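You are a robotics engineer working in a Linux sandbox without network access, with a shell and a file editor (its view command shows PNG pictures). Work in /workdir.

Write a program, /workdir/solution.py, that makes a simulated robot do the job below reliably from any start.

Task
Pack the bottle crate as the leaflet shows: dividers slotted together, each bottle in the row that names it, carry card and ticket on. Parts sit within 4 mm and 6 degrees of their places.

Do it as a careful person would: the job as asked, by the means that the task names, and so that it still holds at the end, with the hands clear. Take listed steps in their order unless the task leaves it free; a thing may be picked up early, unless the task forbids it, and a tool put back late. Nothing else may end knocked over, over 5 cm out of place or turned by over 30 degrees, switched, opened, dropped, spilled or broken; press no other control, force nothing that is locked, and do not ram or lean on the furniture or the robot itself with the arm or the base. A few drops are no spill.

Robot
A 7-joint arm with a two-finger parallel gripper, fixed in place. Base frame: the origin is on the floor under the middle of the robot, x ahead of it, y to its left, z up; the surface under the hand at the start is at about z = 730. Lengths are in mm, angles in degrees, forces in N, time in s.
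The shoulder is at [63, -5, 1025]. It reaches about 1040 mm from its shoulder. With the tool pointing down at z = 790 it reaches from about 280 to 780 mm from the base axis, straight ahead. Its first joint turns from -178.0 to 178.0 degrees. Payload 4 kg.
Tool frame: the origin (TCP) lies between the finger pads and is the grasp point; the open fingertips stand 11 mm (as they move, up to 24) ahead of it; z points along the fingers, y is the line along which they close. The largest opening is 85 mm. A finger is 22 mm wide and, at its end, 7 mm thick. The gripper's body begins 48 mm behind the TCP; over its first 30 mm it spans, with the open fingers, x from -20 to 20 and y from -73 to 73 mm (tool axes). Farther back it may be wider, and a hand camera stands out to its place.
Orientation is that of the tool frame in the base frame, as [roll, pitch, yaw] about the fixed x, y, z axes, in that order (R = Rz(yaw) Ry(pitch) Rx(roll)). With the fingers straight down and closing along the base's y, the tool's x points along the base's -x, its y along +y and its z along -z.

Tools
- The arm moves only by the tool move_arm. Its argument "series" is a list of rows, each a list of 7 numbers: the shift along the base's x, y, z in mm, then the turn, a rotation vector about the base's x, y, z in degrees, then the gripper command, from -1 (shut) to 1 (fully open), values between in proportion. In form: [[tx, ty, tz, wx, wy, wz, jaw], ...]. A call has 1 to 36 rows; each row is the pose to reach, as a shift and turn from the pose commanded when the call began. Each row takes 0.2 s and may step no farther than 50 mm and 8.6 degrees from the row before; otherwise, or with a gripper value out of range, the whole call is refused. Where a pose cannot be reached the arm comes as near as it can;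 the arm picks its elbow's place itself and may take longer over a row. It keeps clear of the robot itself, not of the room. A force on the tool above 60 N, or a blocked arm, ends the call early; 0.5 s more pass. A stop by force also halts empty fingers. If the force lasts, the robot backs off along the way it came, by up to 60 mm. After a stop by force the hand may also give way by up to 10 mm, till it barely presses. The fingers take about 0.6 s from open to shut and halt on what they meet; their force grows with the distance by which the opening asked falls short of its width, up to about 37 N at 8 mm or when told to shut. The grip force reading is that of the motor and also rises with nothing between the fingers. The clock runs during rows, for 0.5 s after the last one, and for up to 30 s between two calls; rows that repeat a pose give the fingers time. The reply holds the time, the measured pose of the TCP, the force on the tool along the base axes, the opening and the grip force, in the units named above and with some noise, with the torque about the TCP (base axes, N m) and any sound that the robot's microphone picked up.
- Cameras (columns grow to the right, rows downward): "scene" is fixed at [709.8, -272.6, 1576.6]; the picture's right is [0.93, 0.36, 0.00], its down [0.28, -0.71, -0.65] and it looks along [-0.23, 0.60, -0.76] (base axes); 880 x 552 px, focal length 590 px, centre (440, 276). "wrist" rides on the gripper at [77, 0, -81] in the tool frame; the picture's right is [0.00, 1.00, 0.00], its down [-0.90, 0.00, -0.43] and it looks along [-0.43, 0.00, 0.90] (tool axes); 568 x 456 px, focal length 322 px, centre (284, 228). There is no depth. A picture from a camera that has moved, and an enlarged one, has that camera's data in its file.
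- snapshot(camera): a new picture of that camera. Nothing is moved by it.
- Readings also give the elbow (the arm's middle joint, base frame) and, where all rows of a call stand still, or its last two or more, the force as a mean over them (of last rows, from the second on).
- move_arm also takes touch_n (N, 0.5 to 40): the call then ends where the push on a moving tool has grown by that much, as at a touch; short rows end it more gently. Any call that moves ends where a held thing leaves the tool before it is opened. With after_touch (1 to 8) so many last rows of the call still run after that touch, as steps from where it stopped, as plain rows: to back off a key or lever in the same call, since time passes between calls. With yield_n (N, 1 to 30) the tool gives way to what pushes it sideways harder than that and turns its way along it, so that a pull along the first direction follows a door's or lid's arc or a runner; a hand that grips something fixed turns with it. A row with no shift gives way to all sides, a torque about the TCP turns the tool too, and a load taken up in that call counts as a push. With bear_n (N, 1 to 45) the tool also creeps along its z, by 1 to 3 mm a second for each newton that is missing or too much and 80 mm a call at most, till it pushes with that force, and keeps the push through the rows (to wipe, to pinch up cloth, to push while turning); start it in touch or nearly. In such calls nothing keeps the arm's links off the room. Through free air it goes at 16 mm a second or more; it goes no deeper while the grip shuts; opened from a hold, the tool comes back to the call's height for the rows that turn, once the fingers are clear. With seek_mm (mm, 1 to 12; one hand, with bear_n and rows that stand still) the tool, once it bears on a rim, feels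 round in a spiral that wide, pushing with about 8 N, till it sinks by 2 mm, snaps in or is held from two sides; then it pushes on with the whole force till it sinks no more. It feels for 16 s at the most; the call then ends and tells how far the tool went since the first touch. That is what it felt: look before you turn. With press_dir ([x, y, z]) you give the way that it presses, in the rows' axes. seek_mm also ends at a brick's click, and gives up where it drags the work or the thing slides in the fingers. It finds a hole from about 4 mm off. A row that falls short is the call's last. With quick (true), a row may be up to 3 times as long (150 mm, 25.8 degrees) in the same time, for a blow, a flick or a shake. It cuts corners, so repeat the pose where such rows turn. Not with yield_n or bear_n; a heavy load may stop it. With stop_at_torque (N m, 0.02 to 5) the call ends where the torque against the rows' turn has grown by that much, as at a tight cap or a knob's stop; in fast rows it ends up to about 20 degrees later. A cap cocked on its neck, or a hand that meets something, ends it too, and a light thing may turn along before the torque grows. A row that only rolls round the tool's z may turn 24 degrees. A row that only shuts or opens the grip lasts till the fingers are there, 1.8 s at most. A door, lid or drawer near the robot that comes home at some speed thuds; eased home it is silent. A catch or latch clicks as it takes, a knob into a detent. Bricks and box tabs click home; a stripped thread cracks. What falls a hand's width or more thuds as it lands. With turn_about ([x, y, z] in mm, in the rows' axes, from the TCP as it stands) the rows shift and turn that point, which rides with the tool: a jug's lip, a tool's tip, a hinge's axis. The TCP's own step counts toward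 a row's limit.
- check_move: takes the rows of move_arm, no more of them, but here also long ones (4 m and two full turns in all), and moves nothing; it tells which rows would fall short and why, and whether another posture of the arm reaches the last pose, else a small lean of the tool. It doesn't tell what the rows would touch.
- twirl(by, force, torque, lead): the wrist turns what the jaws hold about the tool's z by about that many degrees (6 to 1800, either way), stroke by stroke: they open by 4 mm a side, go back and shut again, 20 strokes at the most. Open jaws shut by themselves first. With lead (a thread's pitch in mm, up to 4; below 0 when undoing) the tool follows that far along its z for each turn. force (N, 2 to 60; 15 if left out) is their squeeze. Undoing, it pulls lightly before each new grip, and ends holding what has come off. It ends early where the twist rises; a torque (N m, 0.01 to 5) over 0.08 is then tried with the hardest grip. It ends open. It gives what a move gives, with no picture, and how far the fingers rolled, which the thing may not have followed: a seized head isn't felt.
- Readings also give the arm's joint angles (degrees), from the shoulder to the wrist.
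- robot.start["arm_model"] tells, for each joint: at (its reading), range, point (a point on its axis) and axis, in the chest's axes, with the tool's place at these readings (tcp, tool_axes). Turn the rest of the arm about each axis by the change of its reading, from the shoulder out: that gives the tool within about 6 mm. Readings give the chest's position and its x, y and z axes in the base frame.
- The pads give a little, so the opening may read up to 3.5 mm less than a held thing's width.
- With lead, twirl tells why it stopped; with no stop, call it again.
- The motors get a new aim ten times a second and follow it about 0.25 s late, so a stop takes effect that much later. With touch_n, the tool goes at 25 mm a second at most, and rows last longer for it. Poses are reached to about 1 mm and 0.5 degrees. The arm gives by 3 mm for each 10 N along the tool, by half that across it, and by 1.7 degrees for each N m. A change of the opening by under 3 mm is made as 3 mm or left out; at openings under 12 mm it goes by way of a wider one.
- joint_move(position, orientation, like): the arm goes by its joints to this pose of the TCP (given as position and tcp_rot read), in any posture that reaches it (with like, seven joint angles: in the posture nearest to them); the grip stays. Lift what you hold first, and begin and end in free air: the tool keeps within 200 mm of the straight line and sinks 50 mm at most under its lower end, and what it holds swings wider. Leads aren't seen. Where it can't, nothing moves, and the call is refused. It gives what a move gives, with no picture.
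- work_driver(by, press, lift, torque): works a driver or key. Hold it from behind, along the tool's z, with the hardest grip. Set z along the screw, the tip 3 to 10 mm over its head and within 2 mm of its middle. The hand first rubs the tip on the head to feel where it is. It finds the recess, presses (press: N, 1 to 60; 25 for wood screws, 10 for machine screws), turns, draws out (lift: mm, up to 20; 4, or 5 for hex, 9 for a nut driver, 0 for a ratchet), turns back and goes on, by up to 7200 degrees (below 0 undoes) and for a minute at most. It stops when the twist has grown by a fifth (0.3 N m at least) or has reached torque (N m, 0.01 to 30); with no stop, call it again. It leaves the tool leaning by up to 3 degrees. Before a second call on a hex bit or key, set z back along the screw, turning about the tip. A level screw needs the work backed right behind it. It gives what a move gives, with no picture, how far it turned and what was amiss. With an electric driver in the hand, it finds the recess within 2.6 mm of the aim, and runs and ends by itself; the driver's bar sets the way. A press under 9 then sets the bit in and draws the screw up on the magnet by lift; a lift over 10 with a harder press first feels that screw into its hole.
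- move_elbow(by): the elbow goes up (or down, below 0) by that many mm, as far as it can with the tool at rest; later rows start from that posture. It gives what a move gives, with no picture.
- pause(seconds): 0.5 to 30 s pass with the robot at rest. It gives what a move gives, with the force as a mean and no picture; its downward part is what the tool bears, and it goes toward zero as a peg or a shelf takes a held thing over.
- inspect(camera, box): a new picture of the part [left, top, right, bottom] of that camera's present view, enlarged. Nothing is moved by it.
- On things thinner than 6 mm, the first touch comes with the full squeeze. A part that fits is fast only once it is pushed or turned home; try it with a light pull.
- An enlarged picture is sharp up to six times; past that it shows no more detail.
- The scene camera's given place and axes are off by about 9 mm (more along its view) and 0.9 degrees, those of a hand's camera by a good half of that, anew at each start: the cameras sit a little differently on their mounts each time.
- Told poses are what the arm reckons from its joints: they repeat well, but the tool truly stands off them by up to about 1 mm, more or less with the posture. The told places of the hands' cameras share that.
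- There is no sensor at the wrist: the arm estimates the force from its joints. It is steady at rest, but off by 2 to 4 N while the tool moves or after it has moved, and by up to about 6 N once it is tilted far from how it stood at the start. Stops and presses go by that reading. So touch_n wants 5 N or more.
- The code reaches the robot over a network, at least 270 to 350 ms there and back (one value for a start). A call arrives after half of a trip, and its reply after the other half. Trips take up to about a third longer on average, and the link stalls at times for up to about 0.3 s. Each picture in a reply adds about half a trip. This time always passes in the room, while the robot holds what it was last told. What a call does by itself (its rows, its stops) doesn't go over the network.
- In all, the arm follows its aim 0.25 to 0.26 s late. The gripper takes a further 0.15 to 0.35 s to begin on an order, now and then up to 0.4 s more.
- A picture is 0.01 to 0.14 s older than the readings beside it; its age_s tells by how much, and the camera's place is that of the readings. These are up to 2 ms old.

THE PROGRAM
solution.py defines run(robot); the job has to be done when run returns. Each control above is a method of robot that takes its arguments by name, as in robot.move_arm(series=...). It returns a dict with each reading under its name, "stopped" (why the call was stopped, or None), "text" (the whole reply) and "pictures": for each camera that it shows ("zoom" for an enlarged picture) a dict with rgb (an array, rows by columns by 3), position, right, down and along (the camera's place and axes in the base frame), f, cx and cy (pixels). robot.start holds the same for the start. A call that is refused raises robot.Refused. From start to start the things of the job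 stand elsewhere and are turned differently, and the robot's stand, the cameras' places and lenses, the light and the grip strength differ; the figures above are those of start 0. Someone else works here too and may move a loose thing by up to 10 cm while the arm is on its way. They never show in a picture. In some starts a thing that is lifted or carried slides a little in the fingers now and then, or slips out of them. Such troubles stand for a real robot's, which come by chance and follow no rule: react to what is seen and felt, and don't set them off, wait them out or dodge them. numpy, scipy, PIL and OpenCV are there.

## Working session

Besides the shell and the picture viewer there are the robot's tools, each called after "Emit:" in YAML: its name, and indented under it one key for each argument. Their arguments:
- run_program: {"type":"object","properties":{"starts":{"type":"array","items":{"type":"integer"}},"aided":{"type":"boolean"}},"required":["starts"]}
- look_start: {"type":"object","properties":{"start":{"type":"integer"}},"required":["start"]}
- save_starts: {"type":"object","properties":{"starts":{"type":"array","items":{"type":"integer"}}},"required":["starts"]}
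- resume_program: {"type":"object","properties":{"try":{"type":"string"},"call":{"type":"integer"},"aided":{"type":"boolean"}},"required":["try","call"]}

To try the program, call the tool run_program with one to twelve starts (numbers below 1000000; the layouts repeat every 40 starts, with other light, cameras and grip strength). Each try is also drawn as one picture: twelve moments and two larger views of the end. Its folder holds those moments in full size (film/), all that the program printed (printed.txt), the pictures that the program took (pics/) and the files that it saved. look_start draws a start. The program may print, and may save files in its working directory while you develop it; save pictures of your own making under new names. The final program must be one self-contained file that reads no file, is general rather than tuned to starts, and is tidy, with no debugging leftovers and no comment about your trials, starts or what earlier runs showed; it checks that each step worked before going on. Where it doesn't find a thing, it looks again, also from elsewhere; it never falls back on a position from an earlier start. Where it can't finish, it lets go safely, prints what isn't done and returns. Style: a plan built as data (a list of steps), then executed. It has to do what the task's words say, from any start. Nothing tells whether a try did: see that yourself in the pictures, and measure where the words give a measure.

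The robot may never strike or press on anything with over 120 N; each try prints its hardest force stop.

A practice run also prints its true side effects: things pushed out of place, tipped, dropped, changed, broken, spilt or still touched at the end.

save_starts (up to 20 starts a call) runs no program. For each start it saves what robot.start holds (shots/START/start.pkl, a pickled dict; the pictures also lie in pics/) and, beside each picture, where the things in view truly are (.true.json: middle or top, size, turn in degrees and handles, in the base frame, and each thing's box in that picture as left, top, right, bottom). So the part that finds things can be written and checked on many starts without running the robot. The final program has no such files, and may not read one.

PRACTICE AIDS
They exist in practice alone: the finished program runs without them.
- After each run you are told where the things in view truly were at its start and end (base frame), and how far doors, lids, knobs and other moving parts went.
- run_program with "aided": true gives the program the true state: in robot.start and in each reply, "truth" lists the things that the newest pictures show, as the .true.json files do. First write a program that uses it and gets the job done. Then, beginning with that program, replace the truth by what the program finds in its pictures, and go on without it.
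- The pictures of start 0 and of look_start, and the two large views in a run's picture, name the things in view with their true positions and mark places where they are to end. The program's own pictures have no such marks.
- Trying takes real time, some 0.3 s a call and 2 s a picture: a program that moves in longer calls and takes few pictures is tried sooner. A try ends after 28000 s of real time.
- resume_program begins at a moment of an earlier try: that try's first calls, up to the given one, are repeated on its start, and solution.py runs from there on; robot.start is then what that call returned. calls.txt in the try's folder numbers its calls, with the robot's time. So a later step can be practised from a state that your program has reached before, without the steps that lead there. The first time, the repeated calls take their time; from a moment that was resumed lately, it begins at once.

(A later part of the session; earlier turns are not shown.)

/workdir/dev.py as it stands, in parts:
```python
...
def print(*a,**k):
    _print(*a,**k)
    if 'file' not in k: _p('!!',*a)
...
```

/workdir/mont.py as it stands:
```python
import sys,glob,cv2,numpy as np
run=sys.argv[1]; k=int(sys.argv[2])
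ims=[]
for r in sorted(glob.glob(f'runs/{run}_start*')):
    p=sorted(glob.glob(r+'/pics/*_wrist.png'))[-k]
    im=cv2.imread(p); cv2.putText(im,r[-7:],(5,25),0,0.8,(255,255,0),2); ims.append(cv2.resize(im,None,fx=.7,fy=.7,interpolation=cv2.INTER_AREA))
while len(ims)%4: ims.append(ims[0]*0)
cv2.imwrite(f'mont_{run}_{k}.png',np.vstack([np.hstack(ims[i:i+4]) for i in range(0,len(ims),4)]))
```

View /workdir/mont_055_2.png

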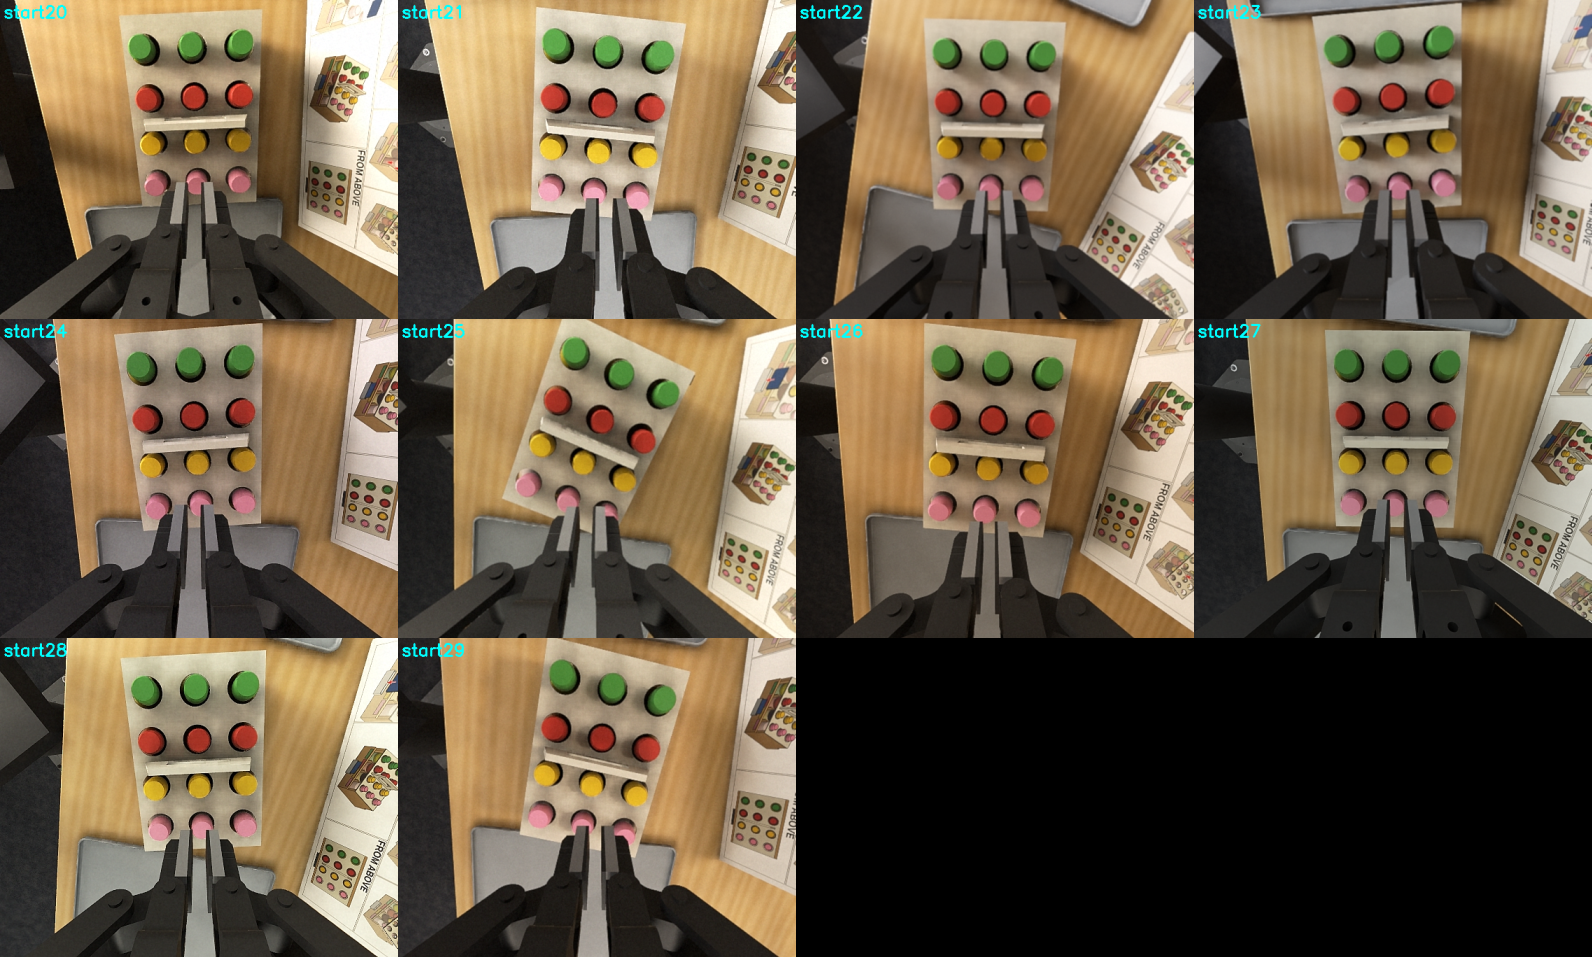

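Emit:
run_program:
  starts: [30,31,32,33,34,35,36,37,38,39]

```text
start 30: the program ran to its end; ended at 927 s after 403 calls; force stops 0; side effects: none; picture: runs/056_start30/film.png
truly, at the start (base frame, mm): bottle crate middle [338.0, 442.0, 780.0], turned -35.0 degrees; short divider middle [-45.0, 592.0, 767.0], turned -48.0 degrees; short divider middle [-20.0, 614.0, 767.0], turned -48.0 degrees; short divider middle [5.0, 637.0, 767.0], turned -48.0 degrees; long divider middle [61.0, 626.0, 767.0], turned -48.0 degrees; long divider middle [86.0, 649.0, 767.0], turned -48.0 degrees; carry card middle [165.0, 720.0, 765.0], turned -48.0 degrees; round ticket middle [74.0, 510.0, 756.0], turned -48.0 degrees; small olive oil bottle middle [566.0, 262.0, 792.0], turned -146.0 degrees; small olive oil bottle middle [513.0, 89.0, 792.0], turned 29.0 degrees; small olive oil bottle middle [562.0, 379.0, 792.0], turned -72.0 degrees; small vinegar bottle middle [509.0, 205.0, 792.0], turned 103.0 degrees; small vinegar bottle middle [392.0, 209.0, 792.0], turned -45.0 degrees; small vinegar bottle middle [682.0, 258.0, 792.0], turned 2.0 degrees; small date syrup bottle middle [569.0, 145.0, 792.0], turned 140.0 degrees; small date syrup bottle middle [626.0, 202.0, 792.0], turned -109.0 degrees
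truly, at the end (base frame, mm): bottle crate middle [338.0, 443.0, 780.0], turned -35.0 degrees; short divider middle [341.0, 445.0, 769.0], turned -125.0 degrees; short divider middle [299.0, 474.0, 769.0], turned -125.0 degrees; short divider middle [381.0, 417.0, 769.0], turned -125.0 degrees; long divider middle [355.0, 466.0, 769.0], turned -35.0 degrees; long divider middle [326.0, 425.0, 769.0], turned -35.0 degrees; carry card middle [341.0, 446.0, 861.0], turned -35.0 degrees; round ticket middle [292.0, 375.0, 756.0], turned -35.0 degrees; small olive oil bottle middle [279.0, 488.0, 794.0], turned -31.0 degrees; small olive oil bottle middle [309.0, 530.0, 794.0], turned 159.0 degrees; small olive oil bottle middle [251.0, 448.0, 794.0], turned 28.0 degrees; small vinegar bottle middle [321.0, 460.0, 794.0], turned -141.0 degrees; small vinegar bottle middle [350.0, 501.0, 794.0], turned 55.0 degrees; small vinegar bottle middle [293.0, 418.0, 794.0], turned 115.0 degrees; small date syrup bottle middle [390.0, 472.0, 794.0], turned 105.0 degrees; small date syrup bottle middle [363.0, 432.0, 794.0], turned 20.0 degrees
date syrup: stopped in row 4: the held thing left the tool; the commanded pose is now the measured one
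The crate is packed.

start 31: the program ran to its end; ended at 813 s after 356 calls; force stops 0; side effects: none; picture: runs/056_start31/film.png
truly, at the start (base frame, mm): bottle crate middle [342.0, 368.0, 780.0], turned -39.0 degrees; short divider middle [-37.0, 512.0, 767.0], turned -44.0 degrees; short divider middle [-14.0, 536.0, 767.0], turned -44.0 degrees; short divider middle [10.0, 560.0, 767.0], turned -44.0 degrees; long divider middle [66.0, 553.0, 767.0], turned -44.0 degrees; long divider middle [90.0, 577.0, 767.0], turned -44.0 degrees; carry card middle [164.0, 653.0, 765.0], turned -44.0 degrees; round ticket middle [86.0, 438.0, 756.0], turned -44.0 degrees; small olive oil bottle middle [566.0, 191.0, 792.0], turned -146.0 degrees; small olive oil bottle middle [513.0, 18.0, 792.0], turned 29.0 degrees; small olive oil bottle middle [562.0, 308.0, 792.0], turned -72.0 degrees; small vinegar bottle middle [509.0, 135.0, 792.0], turned 103.0 degrees; small vinegar bottle middle [392.0, 138.0, 792.0], turned -45.0 degrees; small vinegar bottle middle [682.0, 188.0, 792.0], turned 2.0 degrees; small date syrup bottle middle [569.0, 74.0, 792.0], turned 140.0 degrees; small date syrup bottle middle [626.0, 131.0, 792.0], turned -109.0 degrees
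truly, at the end (base frame, mm): bottle crate middle [342.0, 368.0, 780.0], turned -39.0 degrees; short divider middle [345.0, 372.0, 769.0], turned -129.0 degrees; short divider middle [306.0, 403.0, 769.0], turned -129.0 degrees; short divider middle [384.0, 340.0, 769.0], turned -129.0 degrees; long divider middle [360.0, 391.0, 769.0], turned -39.0 degrees; long divider middle [329.0, 352.0, 769.0], turned -39.0 degrees; carry card middle [346.0, 372.0, 861.0], turned -39.0 degrees; round ticket middle [290.0, 306.0, 756.0], turned -39.0 degrees; small olive oil bottle middle [288.0, 418.0, 794.0], turned -35.0 degrees; small olive oil bottle middle [319.0, 457.0, 794.0], turned 155.0 degrees; small olive oil bottle middle [256.0, 381.0, 794.0], turned 24.0 degrees; small vinegar bottle middle [326.0, 386.0, 794.0], turned -146.0 degrees; small vinegar bottle middle [294.0, 349.0, 794.0], turned 113.0 degrees; small date syrup bottle middle [395.0, 393.0, 794.0], turned 101.0 degrees; small date syrup bottle middle [364.0, 356.0, 794.0], turned -148.0 degrees; small date syrup bottle middle [333.0, 318.0, 794.0], turned -74.0 degrees
The crate is packed.

start 32: the program ran to its end; ended at 817 s after 355 calls; force stops 0; side effects: none; picture: runs/056_start32/film.png
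truly, at the start (base frame, mm): bottle crate middle [431.0, 403.0, 780.0], turned -55.0 degrees; short divider middle [81.0, 544.0, 767.0], turned -45.0 degrees; short divider middle [105.0, 568.0, 767.0], turned -45.0 degrees; short divider middle [129.0, 593.0, 767.0], turned -45.0 degrees; long divider middle [185.0, 585.0, 767.0], turned -45.0 degrees; long divider middle [209.0, 609.0, 767.0], turned -45.0 degrees; carry card middle [284.0, 684.0, 765.0], turned -45.0 degrees; round ticket middle [204.0, 469.0, 756.0], turned -45.0 degrees; small olive oil bottle middle [672.0, 227.0, 792.0], turned -146.0 degrees; small olive oil bottle middle [619.0, 53.0, 792.0], turned 29.0 degrees; small olive oil bottle middle [668.0, 343.0, 792.0], turned -72.0 degrees; small vinegar bottle middle [615.0, 170.0, 792.0], turned 103.0 degrees; small vinegar bottle middle [498.0, 173.0, 792.0], turned -45.0 degrees; small vinegar bottle middle [788.0, 223.0, 792.0], turned 2.0 degrees; small date syrup bottle middle [675.0, 110.0, 792.0], turned 140.0 degrees; small date syrup bottle middle [732.0, 166.0, 792.0], turned -109.0 degrees
truly, at the end (base frame, mm): bottle crate middle [431.0, 403.0, 780.0], turned -55.0 degrees; short divider middle [434.0, 406.0, 769.0], turned -145.0 degrees; short divider middle [406.0, 446.0, 769.0], turned -145.0 degrees; short divider middle [462.0, 365.0, 769.0], turned -145.0 degrees; long divider middle [454.0, 420.0, 769.0], turned -55.0 degrees; long divider middle [414.0, 392.0, 769.0], turned -55.0 degrees; carry card middle [435.0, 405.0, 861.0], turned -55.0 degrees; round ticket middle [364.0, 356.0, 756.0], turned -55.0 degrees; small olive oil bottle middle [392.0, 467.0, 794.0], turned -51.0 degrees; small olive oil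 bottle middle [432.0, 496.0, 794.0], turned 138.0 degrees; small olive oil bottle middle [351.0, 438.0, 794.0], turned 23.0 degrees; small vinegar bottle middle [419.0, 425.0, 794.0], turned -162.0 degrees; small vinegar bottle middle [379.0, 398.0, 794.0], turned 97.0 degrees; small date syrup bottle middle [490.0, 413.0, 794.0], turned -110.0 degrees; small date syrup bottle middle [448.0, 385.0, 794.0], turned 1.0 degrees; small date syrup bottle middle [408.0, 358.0, 794.0], turned 60.0 degrees
The crate is packed.

start 33: the program ran to its end; ended at 800 s after 357 calls; force stops 0; side effects: none; picture: runs/056_start33/film.png
truly, at the start (base frame, mm): bottle crate middle [466.0, 18.0, 780.0], turned -91.0 degrees; short divider middle [275.0, 348.0, 767.0], turned -87.0 degrees; short divider middle [309.0, 349.0, 767.0], turned -87.0 degrees; short divider middle [343.0, 351.0, 767.0], turned -87.0 degrees; long divider middle [379.0, 308.0, 767.0], turned -87.0 degrees; long divider middle [413.0, 310.0, 767.0], turned -87.0 degrees; carry card middle [519.0, 315.0, 765.0], turned -87.0 degrees; round ticket middle [316.0, 210.0, 756.0], turned -87.0 degrees; small olive oil bottle middle [485.0, -315.0, 792.0], turned 169.0 degrees; small olive oil bottle middle [325.0, -400.0, 792.0], turned -16.0 degrees; small olive oil bottle middle [565.0, -230.0, 792.0], turned -117.0 degrees; small vinegar bottle middle [405.0, -315.0, 792.0], turned 58.0 degrees; small vinegar bottle middle [325.0, -230.0, 792.0], turned -90.0 degrees; small vinegar bottle middle [565.0, -400.0, 792.0], turned -43.0 degrees; small date syrup bottle middle [405.0, -400.0, 792.0], turned 95.0 degrees; small date syrup bottle middle [485.0, -400.0, 792.0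], turned -154.0 degrees
truly, at the end (base frame, mm): bottle crate middle [466.0, 18.0, 780.0], turned -91.0 degrees; short divider middle [471.0, 17.0, 769.0], turned 179.0 degrees; short divider middle [472.0, 67.0, 769.0], turned 179.0 degrees; short divider middle [470.0, -33.0, 769.0], turned 178.0 degrees; long divider middle [496.0, 16.0, 769.0], turned -91.0 degrees; long divider middle [446.0, 18.0, 769.0], turned -91.0 degrees; carry card middle [471.0, 17.0, 861.0], turned -91.0 degrees; round ticket middle [385.0, 19.0, 756.0], turned -91.0 degrees; small olive oil bottle middle [474.0, 91.0, 794.0], turned -102.0 degrees; small olive oil bottle middle [522.0, 90.0, 794.0], turned 73.0 degrees; small olive oil bottle middle [423.0, 93.0, 794.0], turned -28.0 degrees; small vinegar bottle middle [472.0, 42.0, 794.0], turned 147.0 degrees; small vinegar bottle middle [521.0, 40.0, 794.0], turned -1.0 degrees; small vinegar bottle middle [423.0, 43.0, 794.0], turned 46.0 degrees; small date syrup bottle middle [521.0, -10.0, 794.0], turned -177.0 degrees; small date syrup bottle middle [471.0, -9.0, 794.0], turned -65.0 degrees
The crate is packed.

start 34: the program ran to its end; ended at 802 s after 361 calls; force stops 0; side effects: none; picture: runs/056_start34/film.png
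truly, at the start (base frame, mm): bottle crate middle [458.0, 9.0, 780.0], turned -90.0 degrees; short divider middle [282.0, 386.0, 767.0], turned -94.0 degrees; short divider middle [316.0, 384.0, 767.0], turned -94.0 degrees; short divider middle [350.0, 381.0, 767.0], turned -94.0 degrees; long divider middle [381.0, 334.0, 767.0], turned -94.0 degrees; long divider middle [415.0, 332.0, 767.0], turned -94.0 degrees; carry card middle [521.0, 324.0, 765.0], turned -94.0 degrees; round ticket middle [306.0, 244.0, 756.0], turned -94.0 degrees; small olive oil bottle middle [485.0, -265.0, 792.0], turned 169.0 degrees; small olive oil bottle middle [325.0, -350.0, 792.0], turned -16.0 degrees; small olive oil bottle middle [565.0, -180.0, 792.0], turned -117.0 degrees; small vinegar bottle middle [405.0, -265.0, 792.0], turned 58.0 degrees; small vinegar bottle middle [325.0, -180.0, 792.0], turned -90.0 degrees; small vinegar bottle middle [565.0, -350.0, 792.0], turned -43.0 degrees; small date syrup bottle middle [405.0, -350.0, 792.0], turned 95.0 degrees; small date syrup bottle middle [485.0, -350.0, 792.0], turned -154.0 degrees
truly, at the end (base frame, mm): bottle crate middle [457.0, 9.0, 780.0], turned -90.0 degrees; short divider middle [461.0, 9.0, 769.0], turned 180.0 degrees; short divider middle [460.0, 59.0, 769.0], turned 180.0 degrees; short divider middle [461.0, -41.0, 769.0], turned -180.0 degrees; long divider middle [486.0, 9.0, 769.0], turned -90.0 degrees; long divider middle [436.0, 9.0, 769.0], turned -90.0 degrees; carry card middle [462.0, 9.0, 861.0], turned -90.0 degrees; round ticket middle [376.0, 9.0, 756.0], turned -90.0 degrees; small olive oil bottle middle [461.0, 85.0, 794.0], turned -101.0 degrees; small olive oil bottle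 middle [510.0, 83.0, 794.0], turned 74.0 degrees; small olive oil bottle middle [411.0, 84.0, 794.0], turned -27.0 degrees; small vinegar bottle middle [461.0, 34.0, 794.0], turned 146.0 degrees; small vinegar bottle middle [511.0, 34.0, 794.0], turned 0.0 degrees; small vinegar bottle middle [411.0, 34.0, 794.0], turned 47.0 degrees; small date syrup bottle middle [510.0, -17.0, 794.0], turned 125.0 degrees; small date syrup bottle middle [461.0, -16.0, 794.0], turned -124.0 degrees
The crate is packed.

start 35: the program ran to its end; ended at 853 s after 384 calls; force stops 0; side effects: none; picture: runs/056_start35/film.png
truly, at the start (base frame, mm): bottle crate middle [255.0, 451.0, 780.0], turned -35.0 degrees; short divider middle [-116.0, 592.0, 767.0], turned -43.0 degrees; short divider middle [-92.0, 616.0, 767.0], turned -43.0 degrees; short divider middle [-69.0, 641.0, 767.0], turned -43.0 degrees; long divider middle [-13.0, 635.0, 767.0], turned -43.0 degrees; long divider middle [10.0, 660.0, 767.0], turned -43.0 degrees; carry card middle [82.0, 738.0, 765.0], turned -43.0 degrees; round ticket middle [10.0, 521.0, 756.0], turned -43.0 degrees; small olive oil bottle middle [495.0, 262.0, 792.0], turned -146.0 degrees; small olive oil bottle middle [442.0, 88.0, 792.0], turned 29.0 degrees; small olive oil bottle middle [491.0, 378.0, 792.0], turned -72.0 degrees; small vinegar bottle middle [438.0, 205.0, 792.0], turned 103.0 degrees; small vinegar bottle middle [322.0, 209.0, 792.0], turned -45.0 degrees; small vinegar bottle middle [612.0, 258.0, 792.0], turned 2.0 degrees; small date syrup bottle middle [499.0, 145.0, 792.0], turned 140.0 degrees; small date syrup bottle middle [555.0, 202.0, 792.0], turned -109.0 degrees
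truly, at the end (base frame, mm): bottle crate middle [255.0, 451.0, 780.0], turned -35.0 degrees; short divider middle [257.0, 455.0, 769.0], turned -125.0 degrees; short divider middle [216.0, 484.0, 769.0], turned -125.0 degrees; short divider middle [298.0, 427.0, 769.0], turned -125.0 degrees; carry card middle [256.0, 455.0, 861.0], turned -35.0 degrees; round ticket middle [210.0, 384.0, 756.0], turned -35.0 degrees; small olive oil bottle middle [196.0, 498.0, 794.0], turned -46.0 degrees; small olive oil bottle middle [224.0, 539.0, 794.0], turned 159.0 degrees; small olive oil bottle middle [167.0, 456.0, 794.0], turned 28.0 degrees; small vinegar bottle middle [238.0, 469.0, 794.0], turned -142.0 degrees; small vinegar bottle middle [266.0, 511.0, 794.0], turned 55.0 degrees; small vinegar bottle middle [207.0, 428.0, 794.0], turned 117.0 degrees; small date syrup bottle middle [307.0, 483.0, 794.0], turned -104.0 degrees; small date syrup bottle middle [278.0, 441.0, 794.0], turned 6.0 degrees; small date syrup bottle middle [250.0, 401.0, 794.0], turned 65.0 degrees; small rose water bottle middle [318.0, 413.0, 794.0], turned 166.0 degrees
The crate is packed.

start 36: the program ran to its end; ended at 829 s after 356 calls; force stops 0; side effects: none; picture: runs/056_start36/film.png
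truly, at the start (base frame, mm): bottle crate middle [394.0, 389.0, 780.0], turned -55.0 degrees; short divider middle [29.0, 503.0, 767.0], turned -42.0 degrees; short divider middle [51.0, 529.0, 767.0], turned -42.0 degrees; short divider middle [74.0, 554.0, 767.0], turned -42.0 degrees; long divider middle [130.0, 549.0, 767.0], turned -42.0 degrees; long divider middle [153.0, 575.0, 767.0], turned -42.0 degrees; carry card middle [223.0, 654.0, 765.0], turned -42.0 degrees; round ticket middle [156.0, 435.0, 756.0], turned -42.0 degrees; small olive oil bottle middle [636.0, 191.0, 792.0], turned -146.0 degrees; small olive oil bottle middle [583.0, 18.0, 792.0], turned 29.0 degrees; small olive oil bottle middle [633.0, 308.0, 792.0], turned -72.0 degrees; small vinegar bottle middle [580.0, 135.0, 792.0], turned 103.0 degrees; small vinegar bottle middle [463.0, 138.0, 792.0], turned -45.0 degrees; small vinegar bottle middle [753.0, 188.0, 792.0], turned 2.0 degrees; small date syrup bottle middle [640.0, 75.0, 792.0], turned 140.0 degrees; small date syrup bottle middle [696.0, 131.0, 792.0], turned -109.0 degrees
truly, at the end (base frame, mm): bottle crate middle [393.0, 389.0, 780.0], turned -55.0 degrees; short divider middle [396.0, 392.0, 769.0], turned -145.0 degrees; short divider middle [368.0, 433.0, 769.0], turned -145.0 degrees; short divider middle [425.0, 350.0, 769.0], turned -145.0 degrees; long divider middle [416.0, 406.0, 769.0], turned -55.0 degrees; long divider middle [376.0, 377.0, 769.0], turned -55.0 degrees; carry card middle [396.0, 392.0, 861.0], turned -55.0 degrees; round ticket middle [327.0, 342.0, 756.0], turned -55.0 degrees; small olive oil bottle middle [353.0, 452.0, 794.0], turned -51.0 degrees; small olive oil bottle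 middle [394.0, 483.0, 794.0], turned 138.0 degrees; small olive oil bottle middle [312.0, 425.0, 794.0], turned 23.0 degrees; small vinegar bottle middle [382.0, 411.0, 794.0], turned -147.0 degrees; small vinegar bottle middle [424.0, 439.0, 794.0], turned 50.0 degrees; small vinegar bottle middle [341.0, 383.0, 794.0], turned 97.0 degrees; small date syrup bottle middle [450.0, 400.0, 794.0], turned -110.0 degrees; small date syrup bottle middle [410.0, 371.0, 794.0], turned 1.0 degrees
The crate is packed.

start 37: the program ran to its end; ended at 796 s after 355 calls; force stops 0; side effects: none; picture: runs/056_start37/film.png
truly, at the start (base frame, mm): bottle crate middle [321.0, 514.0, 780.0], turned -48.0 degrees; short divider middle [-44.0, 638.0, 767.0], turned -45.0 degrees; short divider middle [-20.0, 663.0, 767.0], turned -45.0 degrees; short divider middle [3.0, 687.0, 767.0], turned -45.0 degrees; long divider middle [59.0, 680.0, 767.0], turned -45.0 degrees; long divider middle [83.0, 704.0, 767.0], turned -45.0 degrees; carry card middle [158.0, 779.0, 765.0], turned -45.0 degrees; round ticket middle [79.0, 564.0, 756.0], turned -45.0 degrees; small olive oil bottle middle [566.0, 333.0, 792.0], turned -146.0 degrees; small olive oil bottle middle [513.0, 159.0, 792.0], turned 29.0 degrees; small olive oil bottle middle [562.0, 449.0, 792.0], turned -72.0 degrees; small vinegar bottle middle [509.0, 276.0, 792.0], turned 103.0 degrees; small vinegar bottle middle [392.0, 279.0, 792.0], turned -45.0 degrees; small vinegar bottle middle [682.0, 329.0, 792.0], turned 2.0 degrees; small date syrup bottle middle [569.0, 216.0, 792.0], turned 140.0 degrees; small date syrup bottle middle [626.0, 272.0, 792.0], turned -109.0 degrees
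truly, at the end (base frame, mm): bottle crate middle [321.0, 514.0, 780.0], turned -48.0 degrees; short divider middle [324.0, 517.0, 769.0], turned -138.0 degrees; short divider middle [290.0, 554.0, 769.0], turned -138.0 degrees; short divider middle [357.0, 480.0, 769.0], turned -138.0 degrees; long divider middle [342.0, 534.0, 769.0], turned -48.0 degrees; long divider middle [305.0, 501.0, 769.0], turned -48.0 degrees; carry card middle [324.0, 518.0, 861.0], turned -48.0 degrees; round ticket middle [260.0, 460.0, 756.0], turned -48.0 degrees; small olive oil bottle middle [274.0, 573.0, 794.0], turned -59.0 degrees; small olive oil bottle middle [311.0, 605.0, 794.0], turned 131.0 degrees; small olive oil bottle middle [236.0, 540.0, 794.0], turned 15.0 degrees; small vinegar bottle middle [307.0, 536.0, 794.0], turned -170.0 degrees; small vinegar bottle middle [346.0, 569.0, 794.0], turned 42.0 degrees; small vinegar bottle middle [270.0, 503.0, 794.0], turned 104.0 degrees; small date syrup bottle middle [378.0, 533.0, 794.0], turned -118.0 degrees; small date syrup bottle middle [341.0, 499.0, 794.0], turned -7.0 degrees
The crate is packed.

start 38: the program ran to its end; ended at 787 s after 355 calls; force stops 0; side effects: none; picture: runs/056_start38/film.png
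truly, at the start (base frame, mm): bottle crate middle [384.0, 392.0, 780.0], turned -42.0 degrees; short divider middle [9.0, 530.0, 767.0], turned -47.0 degrees; short divider middle [34.0, 553.0, 767.0], turned -47.0 degrees; short divider middle [59.0, 577.0, 767.0], turned -47.0 degrees; long divider middle [114.0, 567.0, 767.0], turned -47.0 degrees; long divider middle [139.0, 590.0, 767.0], turned -47.0 degrees; carry card middle [217.0, 662.0, 765.0], turned -47.0 degrees; round ticket middle [129.0, 451.0, 756.0], turned -47.0 degrees; small olive oil bottle middle [601.0, 227.0, 792.0], turned -146.0 degrees; small olive oil bottle middle [548.0, 53.0, 792.0], turned 29.0 degrees; small olive oil bottle middle [597.0, 343.0, 792.0], turned -72.0 degrees; small vinegar bottle middle [544.0, 170.0, 792.0], turned 103.0 degrees; small vinegar bottle middle [428.0, 173.0, 792.0], turned -45.0 degrees; small vinegar bottle middle [718.0, 223.0, 792.0], turned 2.0 degrees; small date syrup bottle middle [605.0, 110.0, 792.0], turned 140.0 degrees; small date syrup bottle middle [661.0, 166.0, 792.0], turned -109.0 degrees
truly, at the end (base frame, mm): bottle crate middle [383.0, 392.0, 780.0], turned -42.0 degrees; short divider middle [386.0, 396.0, 769.0], turned -131.0 degrees; short divider middle [348.0, 429.0, 769.0], turned -131.0 degrees; short divider middle [423.0, 362.0, 769.0], turned -131.0 degrees; long divider middle [402.0, 414.0, 769.0], turned -42.0 degrees; long divider middle [369.0, 377.0, 769.0], turned -42.0 degrees; carry card middle [386.0, 397.0, 861.0], turned -42.0 degrees; round ticket middle [330.0, 331.0, 756.0], turned -42.0 degrees; small olive oil bottle middle [330.0, 445.0, 794.0], turned -37.0 degrees; small olive oil bottle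 middle [363.0, 483.0, 794.0], turned 152.0 degrees; small olive oil bottle middle [297.0, 408.0, 794.0], turned 22.0 degrees; small vinegar bottle middle [367.0, 412.0, 794.0], turned -146.0 degrees; small vinegar bottle middle [402.0, 449.0, 794.0], turned 61.0 degrees; small vinegar bottle middle [334.0, 375.0, 794.0], turned 111.0 degrees; small date syrup bottle middle [438.0, 417.0, 794.0], turned 99.0 degrees; small date syrup bottle middle [403.0, 380.0, 794.0], turned -151.0 degrees
The crate is packed.

start 39: the program ran to its end; ended at 795 s after 355 calls; force stops 0; side effects: none; picture: runs/056_start39/film.png
truly, at the start (base frame, mm): bottle crate middle [415.0, 449.0, 780.0], turned -48.0 degrees; short divider middle [49.0, 567.0, 767.0], turned -43.0 degrees; short divider middle [72.0, 592.0, 767.0], turned -43.0 degrees; short divider middle [95.0, 617.0, 767.0], turned -43.0 degrees; long divider middle [151.0, 611.0, 767.0], turned -43.0 degrees; long divider middle [174.0, 636.0, 767.0], turned -43.0 degrees; carry card middle [247.0, 713.0, 765.0], turned -43.0 degrees; round ticket middle [174.0, 496.0, 756.0], turned -43.0 degrees; small olive oil bottle middle [636.0, 262.0, 792.0], turned -146.0 degrees; small olive oil bottle middle [583.0, 89.0, 792.0], turned 29.0 degrees; small olive oil bottle middle [633.0, 379.0, 792.0], turned -72.0 degrees; small vinegar bottle middle [580.0, 205.0, 792.0], turned 103.0 degrees; small vinegar bottle middle [463.0, 209.0, 792.0], turned -45.0 degrees; small vinegar bottle middle [753.0, 258.0, 792.0], turned 2.0 degrees; small date syrup bottle middle [640.0, 145.0, 792.0], turned 140.0 degrees; small date syrup bottle middle [696.0, 202.0, 792.0], turned -109.0 degrees
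truly, at the end (base frame, mm): bottle crate middle [415.0, 448.0, 780.0], turned -48.0 degrees; short divider middle [417.0, 451.0, 769.0], turned -138.0 degrees; short divider middle [384.0, 489.0, 769.0], turned -138.0 degrees; short divider middle [451.0, 414.0, 769.0], turned -138.0 degrees; long divider middle [436.0, 468.0, 769.0], turned -48.0 degrees; long divider middle [399.0, 435.0, 769.0], turned -48.0 degrees; carry card middle [417.0, 451.0, 861.0], turned -48.0 degrees; round ticket middle [355.0, 394.0, 756.0], turned -48.0 degrees; small olive oil bottle middle [368.0, 507.0, 794.0], turned -44.0 degrees; small olive oil bottle middle [404.0, 539.0, 794.0], turned 146.0 degrees; small olive oil bottle middle [331.0, 473.0, 794.0], turned 15.0 degrees; small vinegar bottle middle [401.0, 470.0, 794.0], turned -155.0 degrees; small vinegar bottle middle [438.0, 503.0, 794.0], turned 53.0 degrees; small vinegar bottle middle [363.0, 435.0, 794.0], turned 101.0 degrees; small date syrup bottle middle [471.0, 467.0, 794.0], turned -103.0 degrees; small date syrup bottle middle [434.0, 433.0, 794.0], turned -7.0 degrees
The crate is packed.
```

```bash
cd /workdir; cat > chk056.py <<'E'
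import numpy as np
# crate (x,y,yaw); S short, L long, C card, T ticket: (x,y,z,yaw); o/v/d/r bottles (x,y,z)
D={
30:((338,443,-35),dict(S=[(341,445,769,-125),(299,474,769,-125),(381,417,769,-125)],L=[(355,466,769,-35),(326,425,769,-35)],C=[(341,446,861,-35)],T=[(292,375,756,-35)],o=[(279,488),(309,530),(251,448)],v=[(321,460),(350,501),(293,418)],d=[(390,472),(363,432)])),
31:((342,368,-39),dict(S=[(345,372,769,-129),(306,403,769,-129),(384,340,769,-129)],L=[(360,391,769,-39),(329,352,769,-39)],C=[(346,372,861,-39)],T=[(290,306,756,-39)],o=[(288,418),(319,457),(256,381)],v=[(326,386),(294,349)],d=[(395,393),(364,356),(333,318)])),
32:((431,403,-55),dict(S=[(434,406,769,-145),(406,446,769,-145),(462,365,769,-145)],L=[(454,420,769,-55),(414,392,769,-55)],C=[(435,405,861,-55)],T=[(364,356,756,-55)],o=[(392,467),(432,496),(351,438)],v=[(419,425),(379,398)],d=[(490,413),(448,385),(408,358)])),
33:((466,18,-91),dict(S=[(471,17,769,179),(472,67,769,179),(470,-33,769,178)],L=[(496,16,769,-91),(446,18,769,-91)],C=[(471,17,861,-91)],T=[(385,19,756,-91)],o=[(474,91),(522,90),(423,93)],v=[(472,42),(521,40),(423,43)],d=[(521,-10),(471,-9)])),
34:((457,9,-90),dict(S=[(461,9,769,180),(460,59,769,180),(461,-41,769,-180)],L=[(486,9,769,-90),(436,9,769,-90)],C=[(462,9,861,-90)],T=[(376,9,756,-90)],o=[(461,85),(510,83),(411,84)],v=[(461,34),(511,34),(411,34)],d=[(510,-17),(461,-16)])),
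35:((255,451,-35),dict(S=[(257,455,769,-125),(216,484,769,-125),(298,427,769,-125)],C=[(256,455,861,-35)],T=[(210,384,756,-35)],o=[(196,498),(224,539),(167,456)],v=[(238,469),(266,511),(207,428)],d=[(307,483),(278,441),(250,401)],r=[(318,413)])),
36:((393,389,-55),dict(S=[(396,392,769,-145),(368,433,769,-145),(425,350,769,-145)],L=[(416,406,769,-55),(376,377,769,-55)],C=[(396,392,861,-55)],T=[(327,342,756,-55)],o=[(353,452),(394,483),(312,425)],v=[(382,411),(424,439),(341,383)],d=[(450,400),(410,371)])),
37:((321,514,-48),dict(S=[(324,517,769,-138),(290,554,769,-138),(357,480,769,-138)],L=[(342,534,769,-48),(305,501,769,-48)],C=[(324,518,861,-48)],T=[(260,460,756,-48)],o=[(274,573),(311,605),(236,540)],v=[(307,536),(346,569),(270,503)],d=[(378,533),(341,499)])),
38:((383,392,-42),dict(S=[(386,396,769,-131),(348,429,769,-131),(423,362,769,-131)],L=[(402,414,769,-42),(369,377,769,-42)],C=[(386,397,861,-42)],T=[(330,331,756,-42)],o=[(330,445),(363,483),(297,408)],v=[(367,412),(402,449),(334,375)],d=[(438,417),(403,380)])),
39:((415,448,-48),dict(S=[(417,451,769,-138),(384,489,769,-138),(451,414,769,-138)],L=[(436,468,769,-48),(399,435,769,-48)],C=[(417,451,861,-48)],T=[(355,394,756,-48)],o=[(368,507),(404,539),(331,473)],v=[(401,470),(438,503),(363,435)],d=[(471,467),(434,433)])),
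}
P=dict(S=[(x,0) for x in(-50,0,50)],L=[(0,25),(0,-25)],C=[(0,0)],T=[(0,-85.9)])
for k,x in zip('ovdr',(-75,-25,25,75)): P[k]=[(x,y) for y in(-50,0,50)]
for s,((cx,cy,a),T) in D.items():
    c,n=np.cos(np.radians(a)),np.sin(np.radians(a)); R=np.array([[c,-n],[n,c]]); o=np.array([cx,cy])+R@[0,4.4]
    w=[];ya=0
    for k,L in T.items():
        for t in L:
            p=R.T@(np.array(t[:2])-o); w.append((min(np.hypot(*(p-q)) for q in P[k]).round(1),k))
            if len(t)>2: ya=max(ya,abs((t[3]-a+45)%90-45))
    print(s,len(w),'worst',[(float(a),b) for a,b in sorted(w)[::-1][:3]],'turn',ya)
E
python chk056.py; python mont.py 056 2; python mont.py 056 1; cat runs/056_start30/printed.txt; awk '{print}' runs/056_start30/calls.txt | sed -n 175,262p | tr '\n' ';'; ls runs/056_start30/film
```

```text
30 15 worst [(2.6, 'v'), (2.0, 'd'), (1.7, 'S')] turn 0
31 15 worst [(1.7, 'd'), (1.6, 'o'), (1.6, 'o')] turn 0
32 15 worst [(1.6, 'v'), (1.6, 'd'), (1.4, 'S')] turn 0
33 15 worst [(3.0, 'o'), (2.3, 'v'), (2.3, 'd')] turn 1
34 15 worst [(1.7, 'o'), (1.7, 'd'), (1.4, 'S')] turn 0
35 15 worst [(1.8, 'd'), (1.8, 'd'), (1.8, 'T')] turn 0
36 15 worst [(1.9, 'v'), (1.9, 'd'), (1.5, 'o')] turn 0
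37 15 worst [(1.3, 'v'), (1.2, 'o'), (1.2, 'o')] turn 0
38 15 worst [(2.1, 'd'), (1.7, 'C'), (1.6, 'T')] turn 1
39 15 worst [(1.7, 'v'), (1.7, 'o'), (1.6, 'd')] turn 0
date syrup: stopped in row 4: the held thing left the tool; the commanded pose is now the measured one
The crate is packed.
175 443.4 s move_arm;176 445.5 s move_arm;177 447.6 s move_arm;178 451.7 s move_arm;179 452.0 s snapshot;180 453.6 s move_arm;181 454.8 s move_arm;182 461.6 s move_arm;183 463.7 s move_arm;184 465.2 s move_arm;185 465.6 s snapshot;186 470.8 s move_arm;187 471.2 s snapshot;188 472.9 s move_arm;189 473.2 s snapshot;190 475.9 s move_arm;191 478.0 s move_arm;192 480.1 s move_arm;193 482.1 s move_arm;194 486.6 s move_arm;195 487.0 s snapshot;196 488.6 s move_arm;197 495.4 s move_arm;198 497.9 s move_arm;199 499.4 s move_arm;200 499.7 s snapshot;201 505.1 s move_arm;202 505.4 s snapshot;203 507.2 s move_arm;204 507.5 s snapshot;205 510.2 s move_arm;206 512.3 s move_arm;207 514.4 s move_arm;208 516.5 s move_arm;209 521.0 s move_arm;210 521.3 s snapshot;211 522.9 s move_arm;212 529.7 s move_arm;213 532.2 s move_arm;214 533.6 s move_arm;215 534.0 s snapshot;216 540.0 s move_arm;217 540.5 s snapshot;218 542.1 s move_arm;219 542.5 s snapshot;220 545.1 s move_arm;221 547.4 s move_arm;222 549.5 s move_arm;223 551.6 s move_arm;224 554.7 s move_arm;225 555.0 s snapshot;226 556.5 s move_arm;227 563.3 s move_arm;228 565.8 s move_arm;229 567.2 s move_arm;230 567.6 s snapshot;231 571.4 s move_arm;232 571.8 s snapshot;233 573.4 s move_arm;234 573.8 s snapshot;235 576.5 s move_arm;236 578.6 s move_arm;237 580.7 s move_arm;238 582.2 s move_arm;239 584.5 s move_arm;240 589.2 s move_arm;241 594.6 s move_arm;242 595.0 s snapshot;243 598.2 s move_arm;244 598.6 s snapshot;245 601.2 s move_arm;246 601.6 s snapshot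;247 604.3 s move_arm;248 604.7 s snapshot;249 607.2 s move_arm;250 607.6 s snapshot;251 610.2 s move_arm;252 610.6 s snapshot;253 613.0 s move_arm;254 613.4 s snapshot;255 616.2 s snapshot;256 622.0 s move_arm;257 624.7 s move_arm;258 625.1 s snapshot;259 629.0 s move_arm;260 629.3 s snapshot;261 633.2 s move_arm;262 633.7 s snapshot;00_0s.png
01_26s.png
02_76s.png
03_164s.png
04_207s.png
05_263s.png
06_326s.png
07_408s.png
08_505s.png
09_629s.png
10_779s.png
11_927s.png
```

View /workdir/mont_056_2.png

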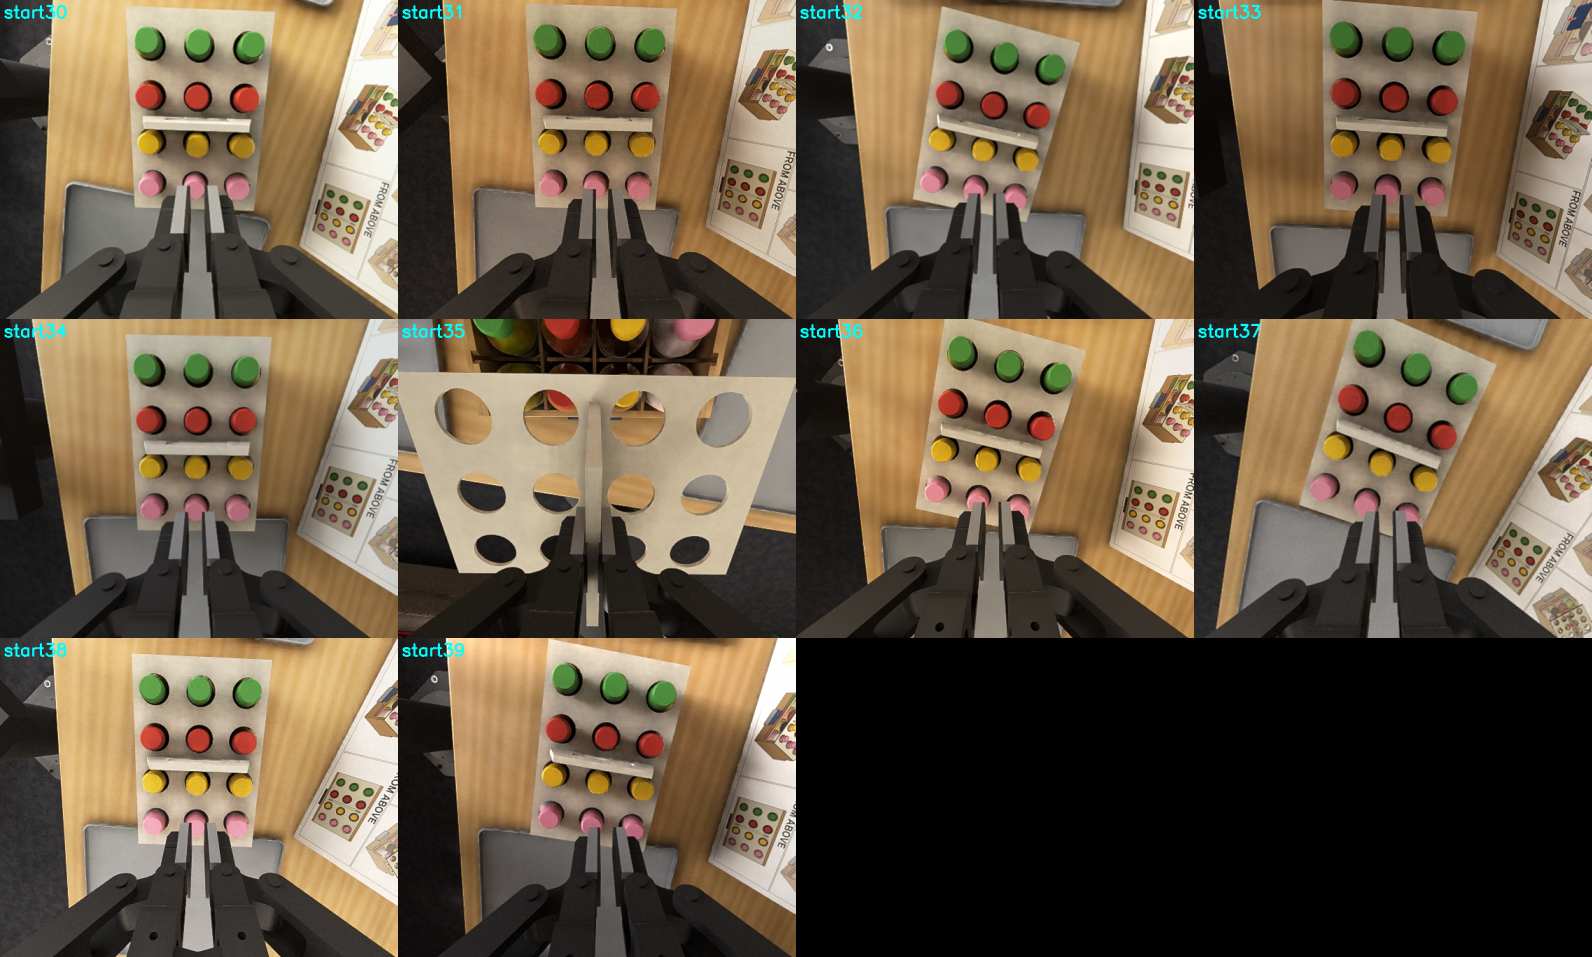

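View /workdir/runs/056_start30/film.png

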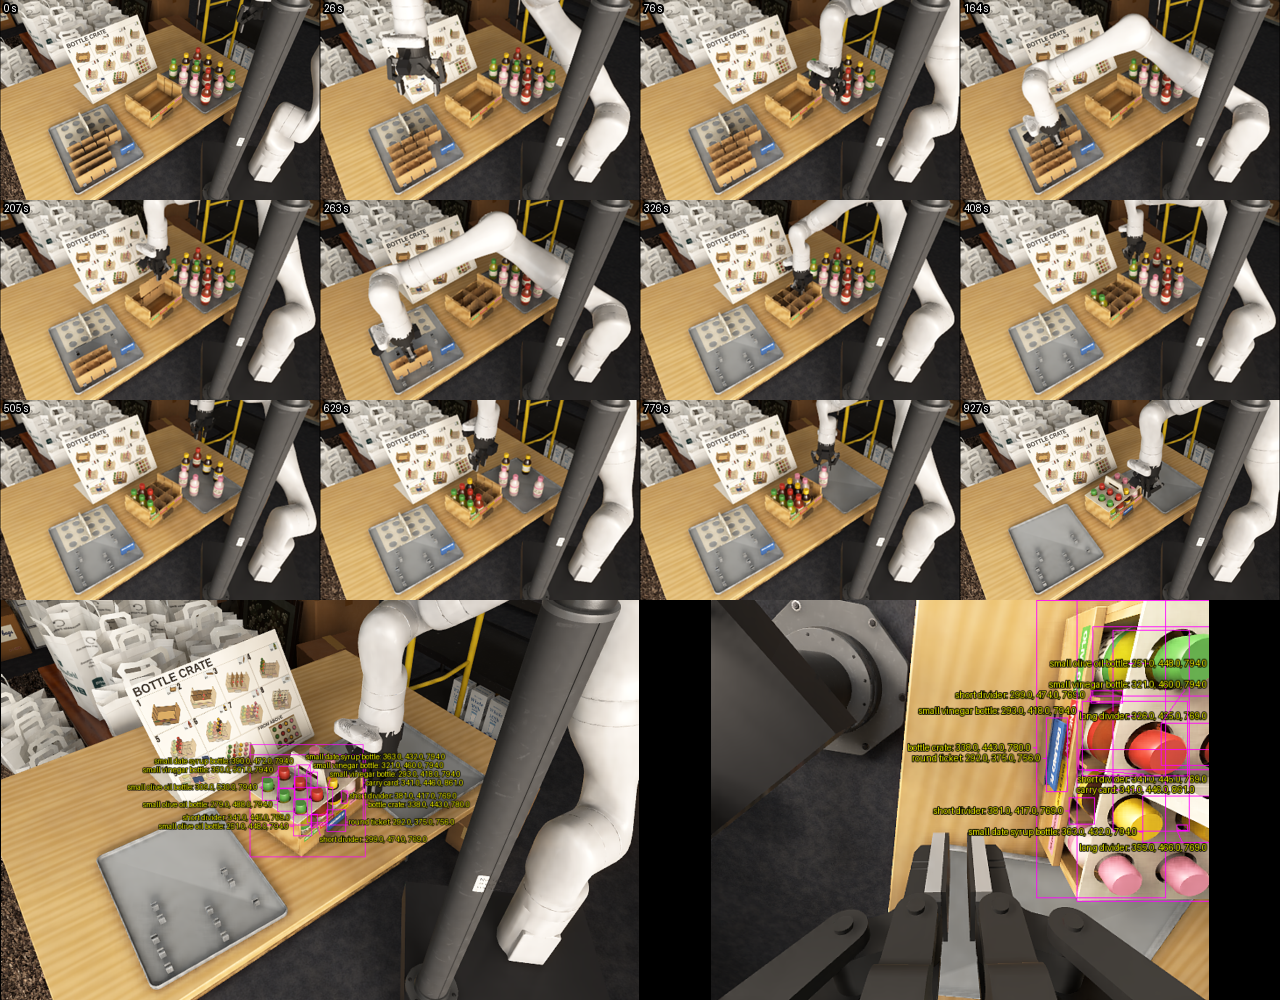

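```bash
cd /workdir; cat > strip.py <<'E'
import sys,glob,cv2,numpy as np
r,a,b,out=sys.argv[1],int(sys.argv[2]),int(sys.argv[3]),sys.argv[4]
ims=[]
for p in sorted(glob.glob(f'runs/{r}/pics/*_wrist.png'))[a:b or None]:
    im=cv2.imread(p); cv2.putText(im,p.split('/')[-1][:3],(5,25),0,0.8,(255,255,0),2); ims.append(cv2.resize(im,None,fx=.7,fy=.7,interpolation=cv2.INTER_AREA))
while len(ims)%4: ims.append(ims[0]*0)
cv2.imwrite(out,np.vstack([np.hstack(ims[i:i+4]) for i in range(0,len(ims),4)]))
E
python strip.py 056_start35 -20 0 s35.png; tail -60 runs/056_start35/calls.txt | tr '\n' ';'; echo; ls runs/056_start30/pics/*_wrist.png | wc -l; grep -n snapshot runs/056_start30/calls.txt | awk -F'[: ]' '{print NR": "$2" "$3}' | sed -n 60,85p | tr '\n' ';'; ls runs/056_start30/pics/ | grep png | tr '\n' ' '
```

```text
325 751.2 s move_arm;326 753.2 s move_arm;327 755.6 s move_arm;328 758.0 s move_arm;329 758.3 s snapshot;330 761.9 s move_arm;331 762.2 s snapshot;332 765.8 s move_arm;333 766.0 s snapshot;334 768.4 s move_arm;335 768.7 s snapshot;336 771.9 s move_arm;337 772.2 s snapshot;338 774.2 s move_arm;339 774.5 s snapshot;340 775.9 s move_arm;341 777.7 s move_arm;342 778.0 s snapshot;343 779.6 s move_arm;344 779.9 s snapshot;345 781.3 s move_arm;346 784.5 s move_arm;347 785.7 s move_arm;348 787.1 s move_arm;349 790.7 s move_arm;350 792.3 s move_arm;351 795.1 s move_arm;352 797.5 s move_arm;353 798.7 s move_arm;354 800.3 s move_arm;355 802.1 s move_arm;356 803.9 s move_arm;357 804.2 s snapshot;358 805.6 s move_arm;359 805.9 s snapshot;360 806.4 s snapshot;361 812.2 s move_arm;362 813.6 s move_arm;363 814.0 s snapshot;364 817.7 s move_arm;365 818.0 s snapshot;366 821.8 s move_arm;367 822.0 s snapshot;368 825.2 s move_arm;369 825.5 s snapshot;370 829.4 s move_arm;371 829.7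 s snapshot;372 831.3 s move_arm;373 831.6 s snapshot;374 834.5 s move_arm;375 836.5 s move_arm;376 838.5 s move_arm;377 840.1 s move_arm;378 841.7 s move_arm;379 842.0 s snapshot;380 843.8 s move_arm;381 848.1 s move_arm;382 850.5 s move_arm;383 852.1 s move_arm;384 852.4 s snapshot;
120
60: 195 487.0;61: 200 499.7;62: 202 505.4;63: 204 507.5;64: 210 521.3;65: 215 534.0;66: 217 540.5;67: 219 542.5;68: 225 555.0;69: 230 567.6;70: 232 571.8;71: 234 573.8;72: 242 595.0;73: 244 598.6;74: 246 601.6;75: 248 604.7;76: 250 607.6;77: 252 610.6;78: 254 613.4;79: 255 616.2;80: 258 625.1;81: 260 629.3;82: 262 633.7;83: 264 648.5;84: 266 650.6;85: 272 664.4;000_scene.png 000_wrist.png 004_wrist.png 006_wrist.png 009_wrist.png 011_wrist.png 014_wrist.png 016_wrist.png 019_wrist.png 023_wrist.png 026_wrist.png 028_wrist.png 031_wrist.png 033_wrist.png 036_wrist.png 037_zoom.png 040_wrist.png 042_wrist.png 045_wrist.png 048_wrist.png 050_wrist.png 052_wrist.png 059_wrist.png 066_wrist.png 068_wrist.png 070_wrist.png 072_wrist.png 079_wrist.png 086_wrist.png 088_wrist.png 090_wrist.png 092_wrist.png 099_wrist.png 105_wrist.png 107_wrist.png 109_wrist.png 111_wrist.png 118_wrist.png 129_wrist.png 131_wrist.png 133_wrist.png 135_wrist.png 142_wrist.png 148_wrist.png 150_wrist.png 152_wrist.png 159_wrist.png 165_wrist.png 167_wrist.png 169_wrist.png 176_wrist.png 181_wrist.png 183_wrist.png 185_wrist.png 192_wrist.png 198_wrist.png 200_wrist.png 202_wrist.png 208_wrist.png 215_wrist.png 217_wrist.png 219_wrist.png 226_wrist.png 231_wrist.png 234_wrist.png 236_wrist.png 242_wrist.png 248_wrist.png 250_wrist.png 252_wrist.png 258_wrist.png 264_wrist.png 266_wrist.png 268_wrist.png 277_wrist.png 279_wrist.png 281_wrist.png 283_wrist.png 285_wrist.png 287_wrist.png 289_wrist.png 290_wrist.png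 293_wrist.png 296_wrist.png 298_wrist.png 300_wrist.png 302_wrist.png 309_wrist.png 314_wrist.png 316_wrist.png 318_wrist.png 324_wrist.png 331_wrist.png 333_wrist.png 335_wrist.png 341_wrist.png 347_wrist.png 349_wrist.png 351_wrist.png 357_wrist.png 362_wrist.png 364_wrist.png 366_wrist.png 373_wrist.png 378_wrist.png 381_wrist.png 383_wrist.png 390_wrist.png 395_wrist.png 397_wrist.png 399_wrist.png 401_wrist.png 407_wrist.png 410_wrist.png 412_wrist.png 433_wrist.png 435_wrist.png 436_wrist.png 440_wrist.png 442_wrist.png 444_wrist.png 446_wrist.png 
```

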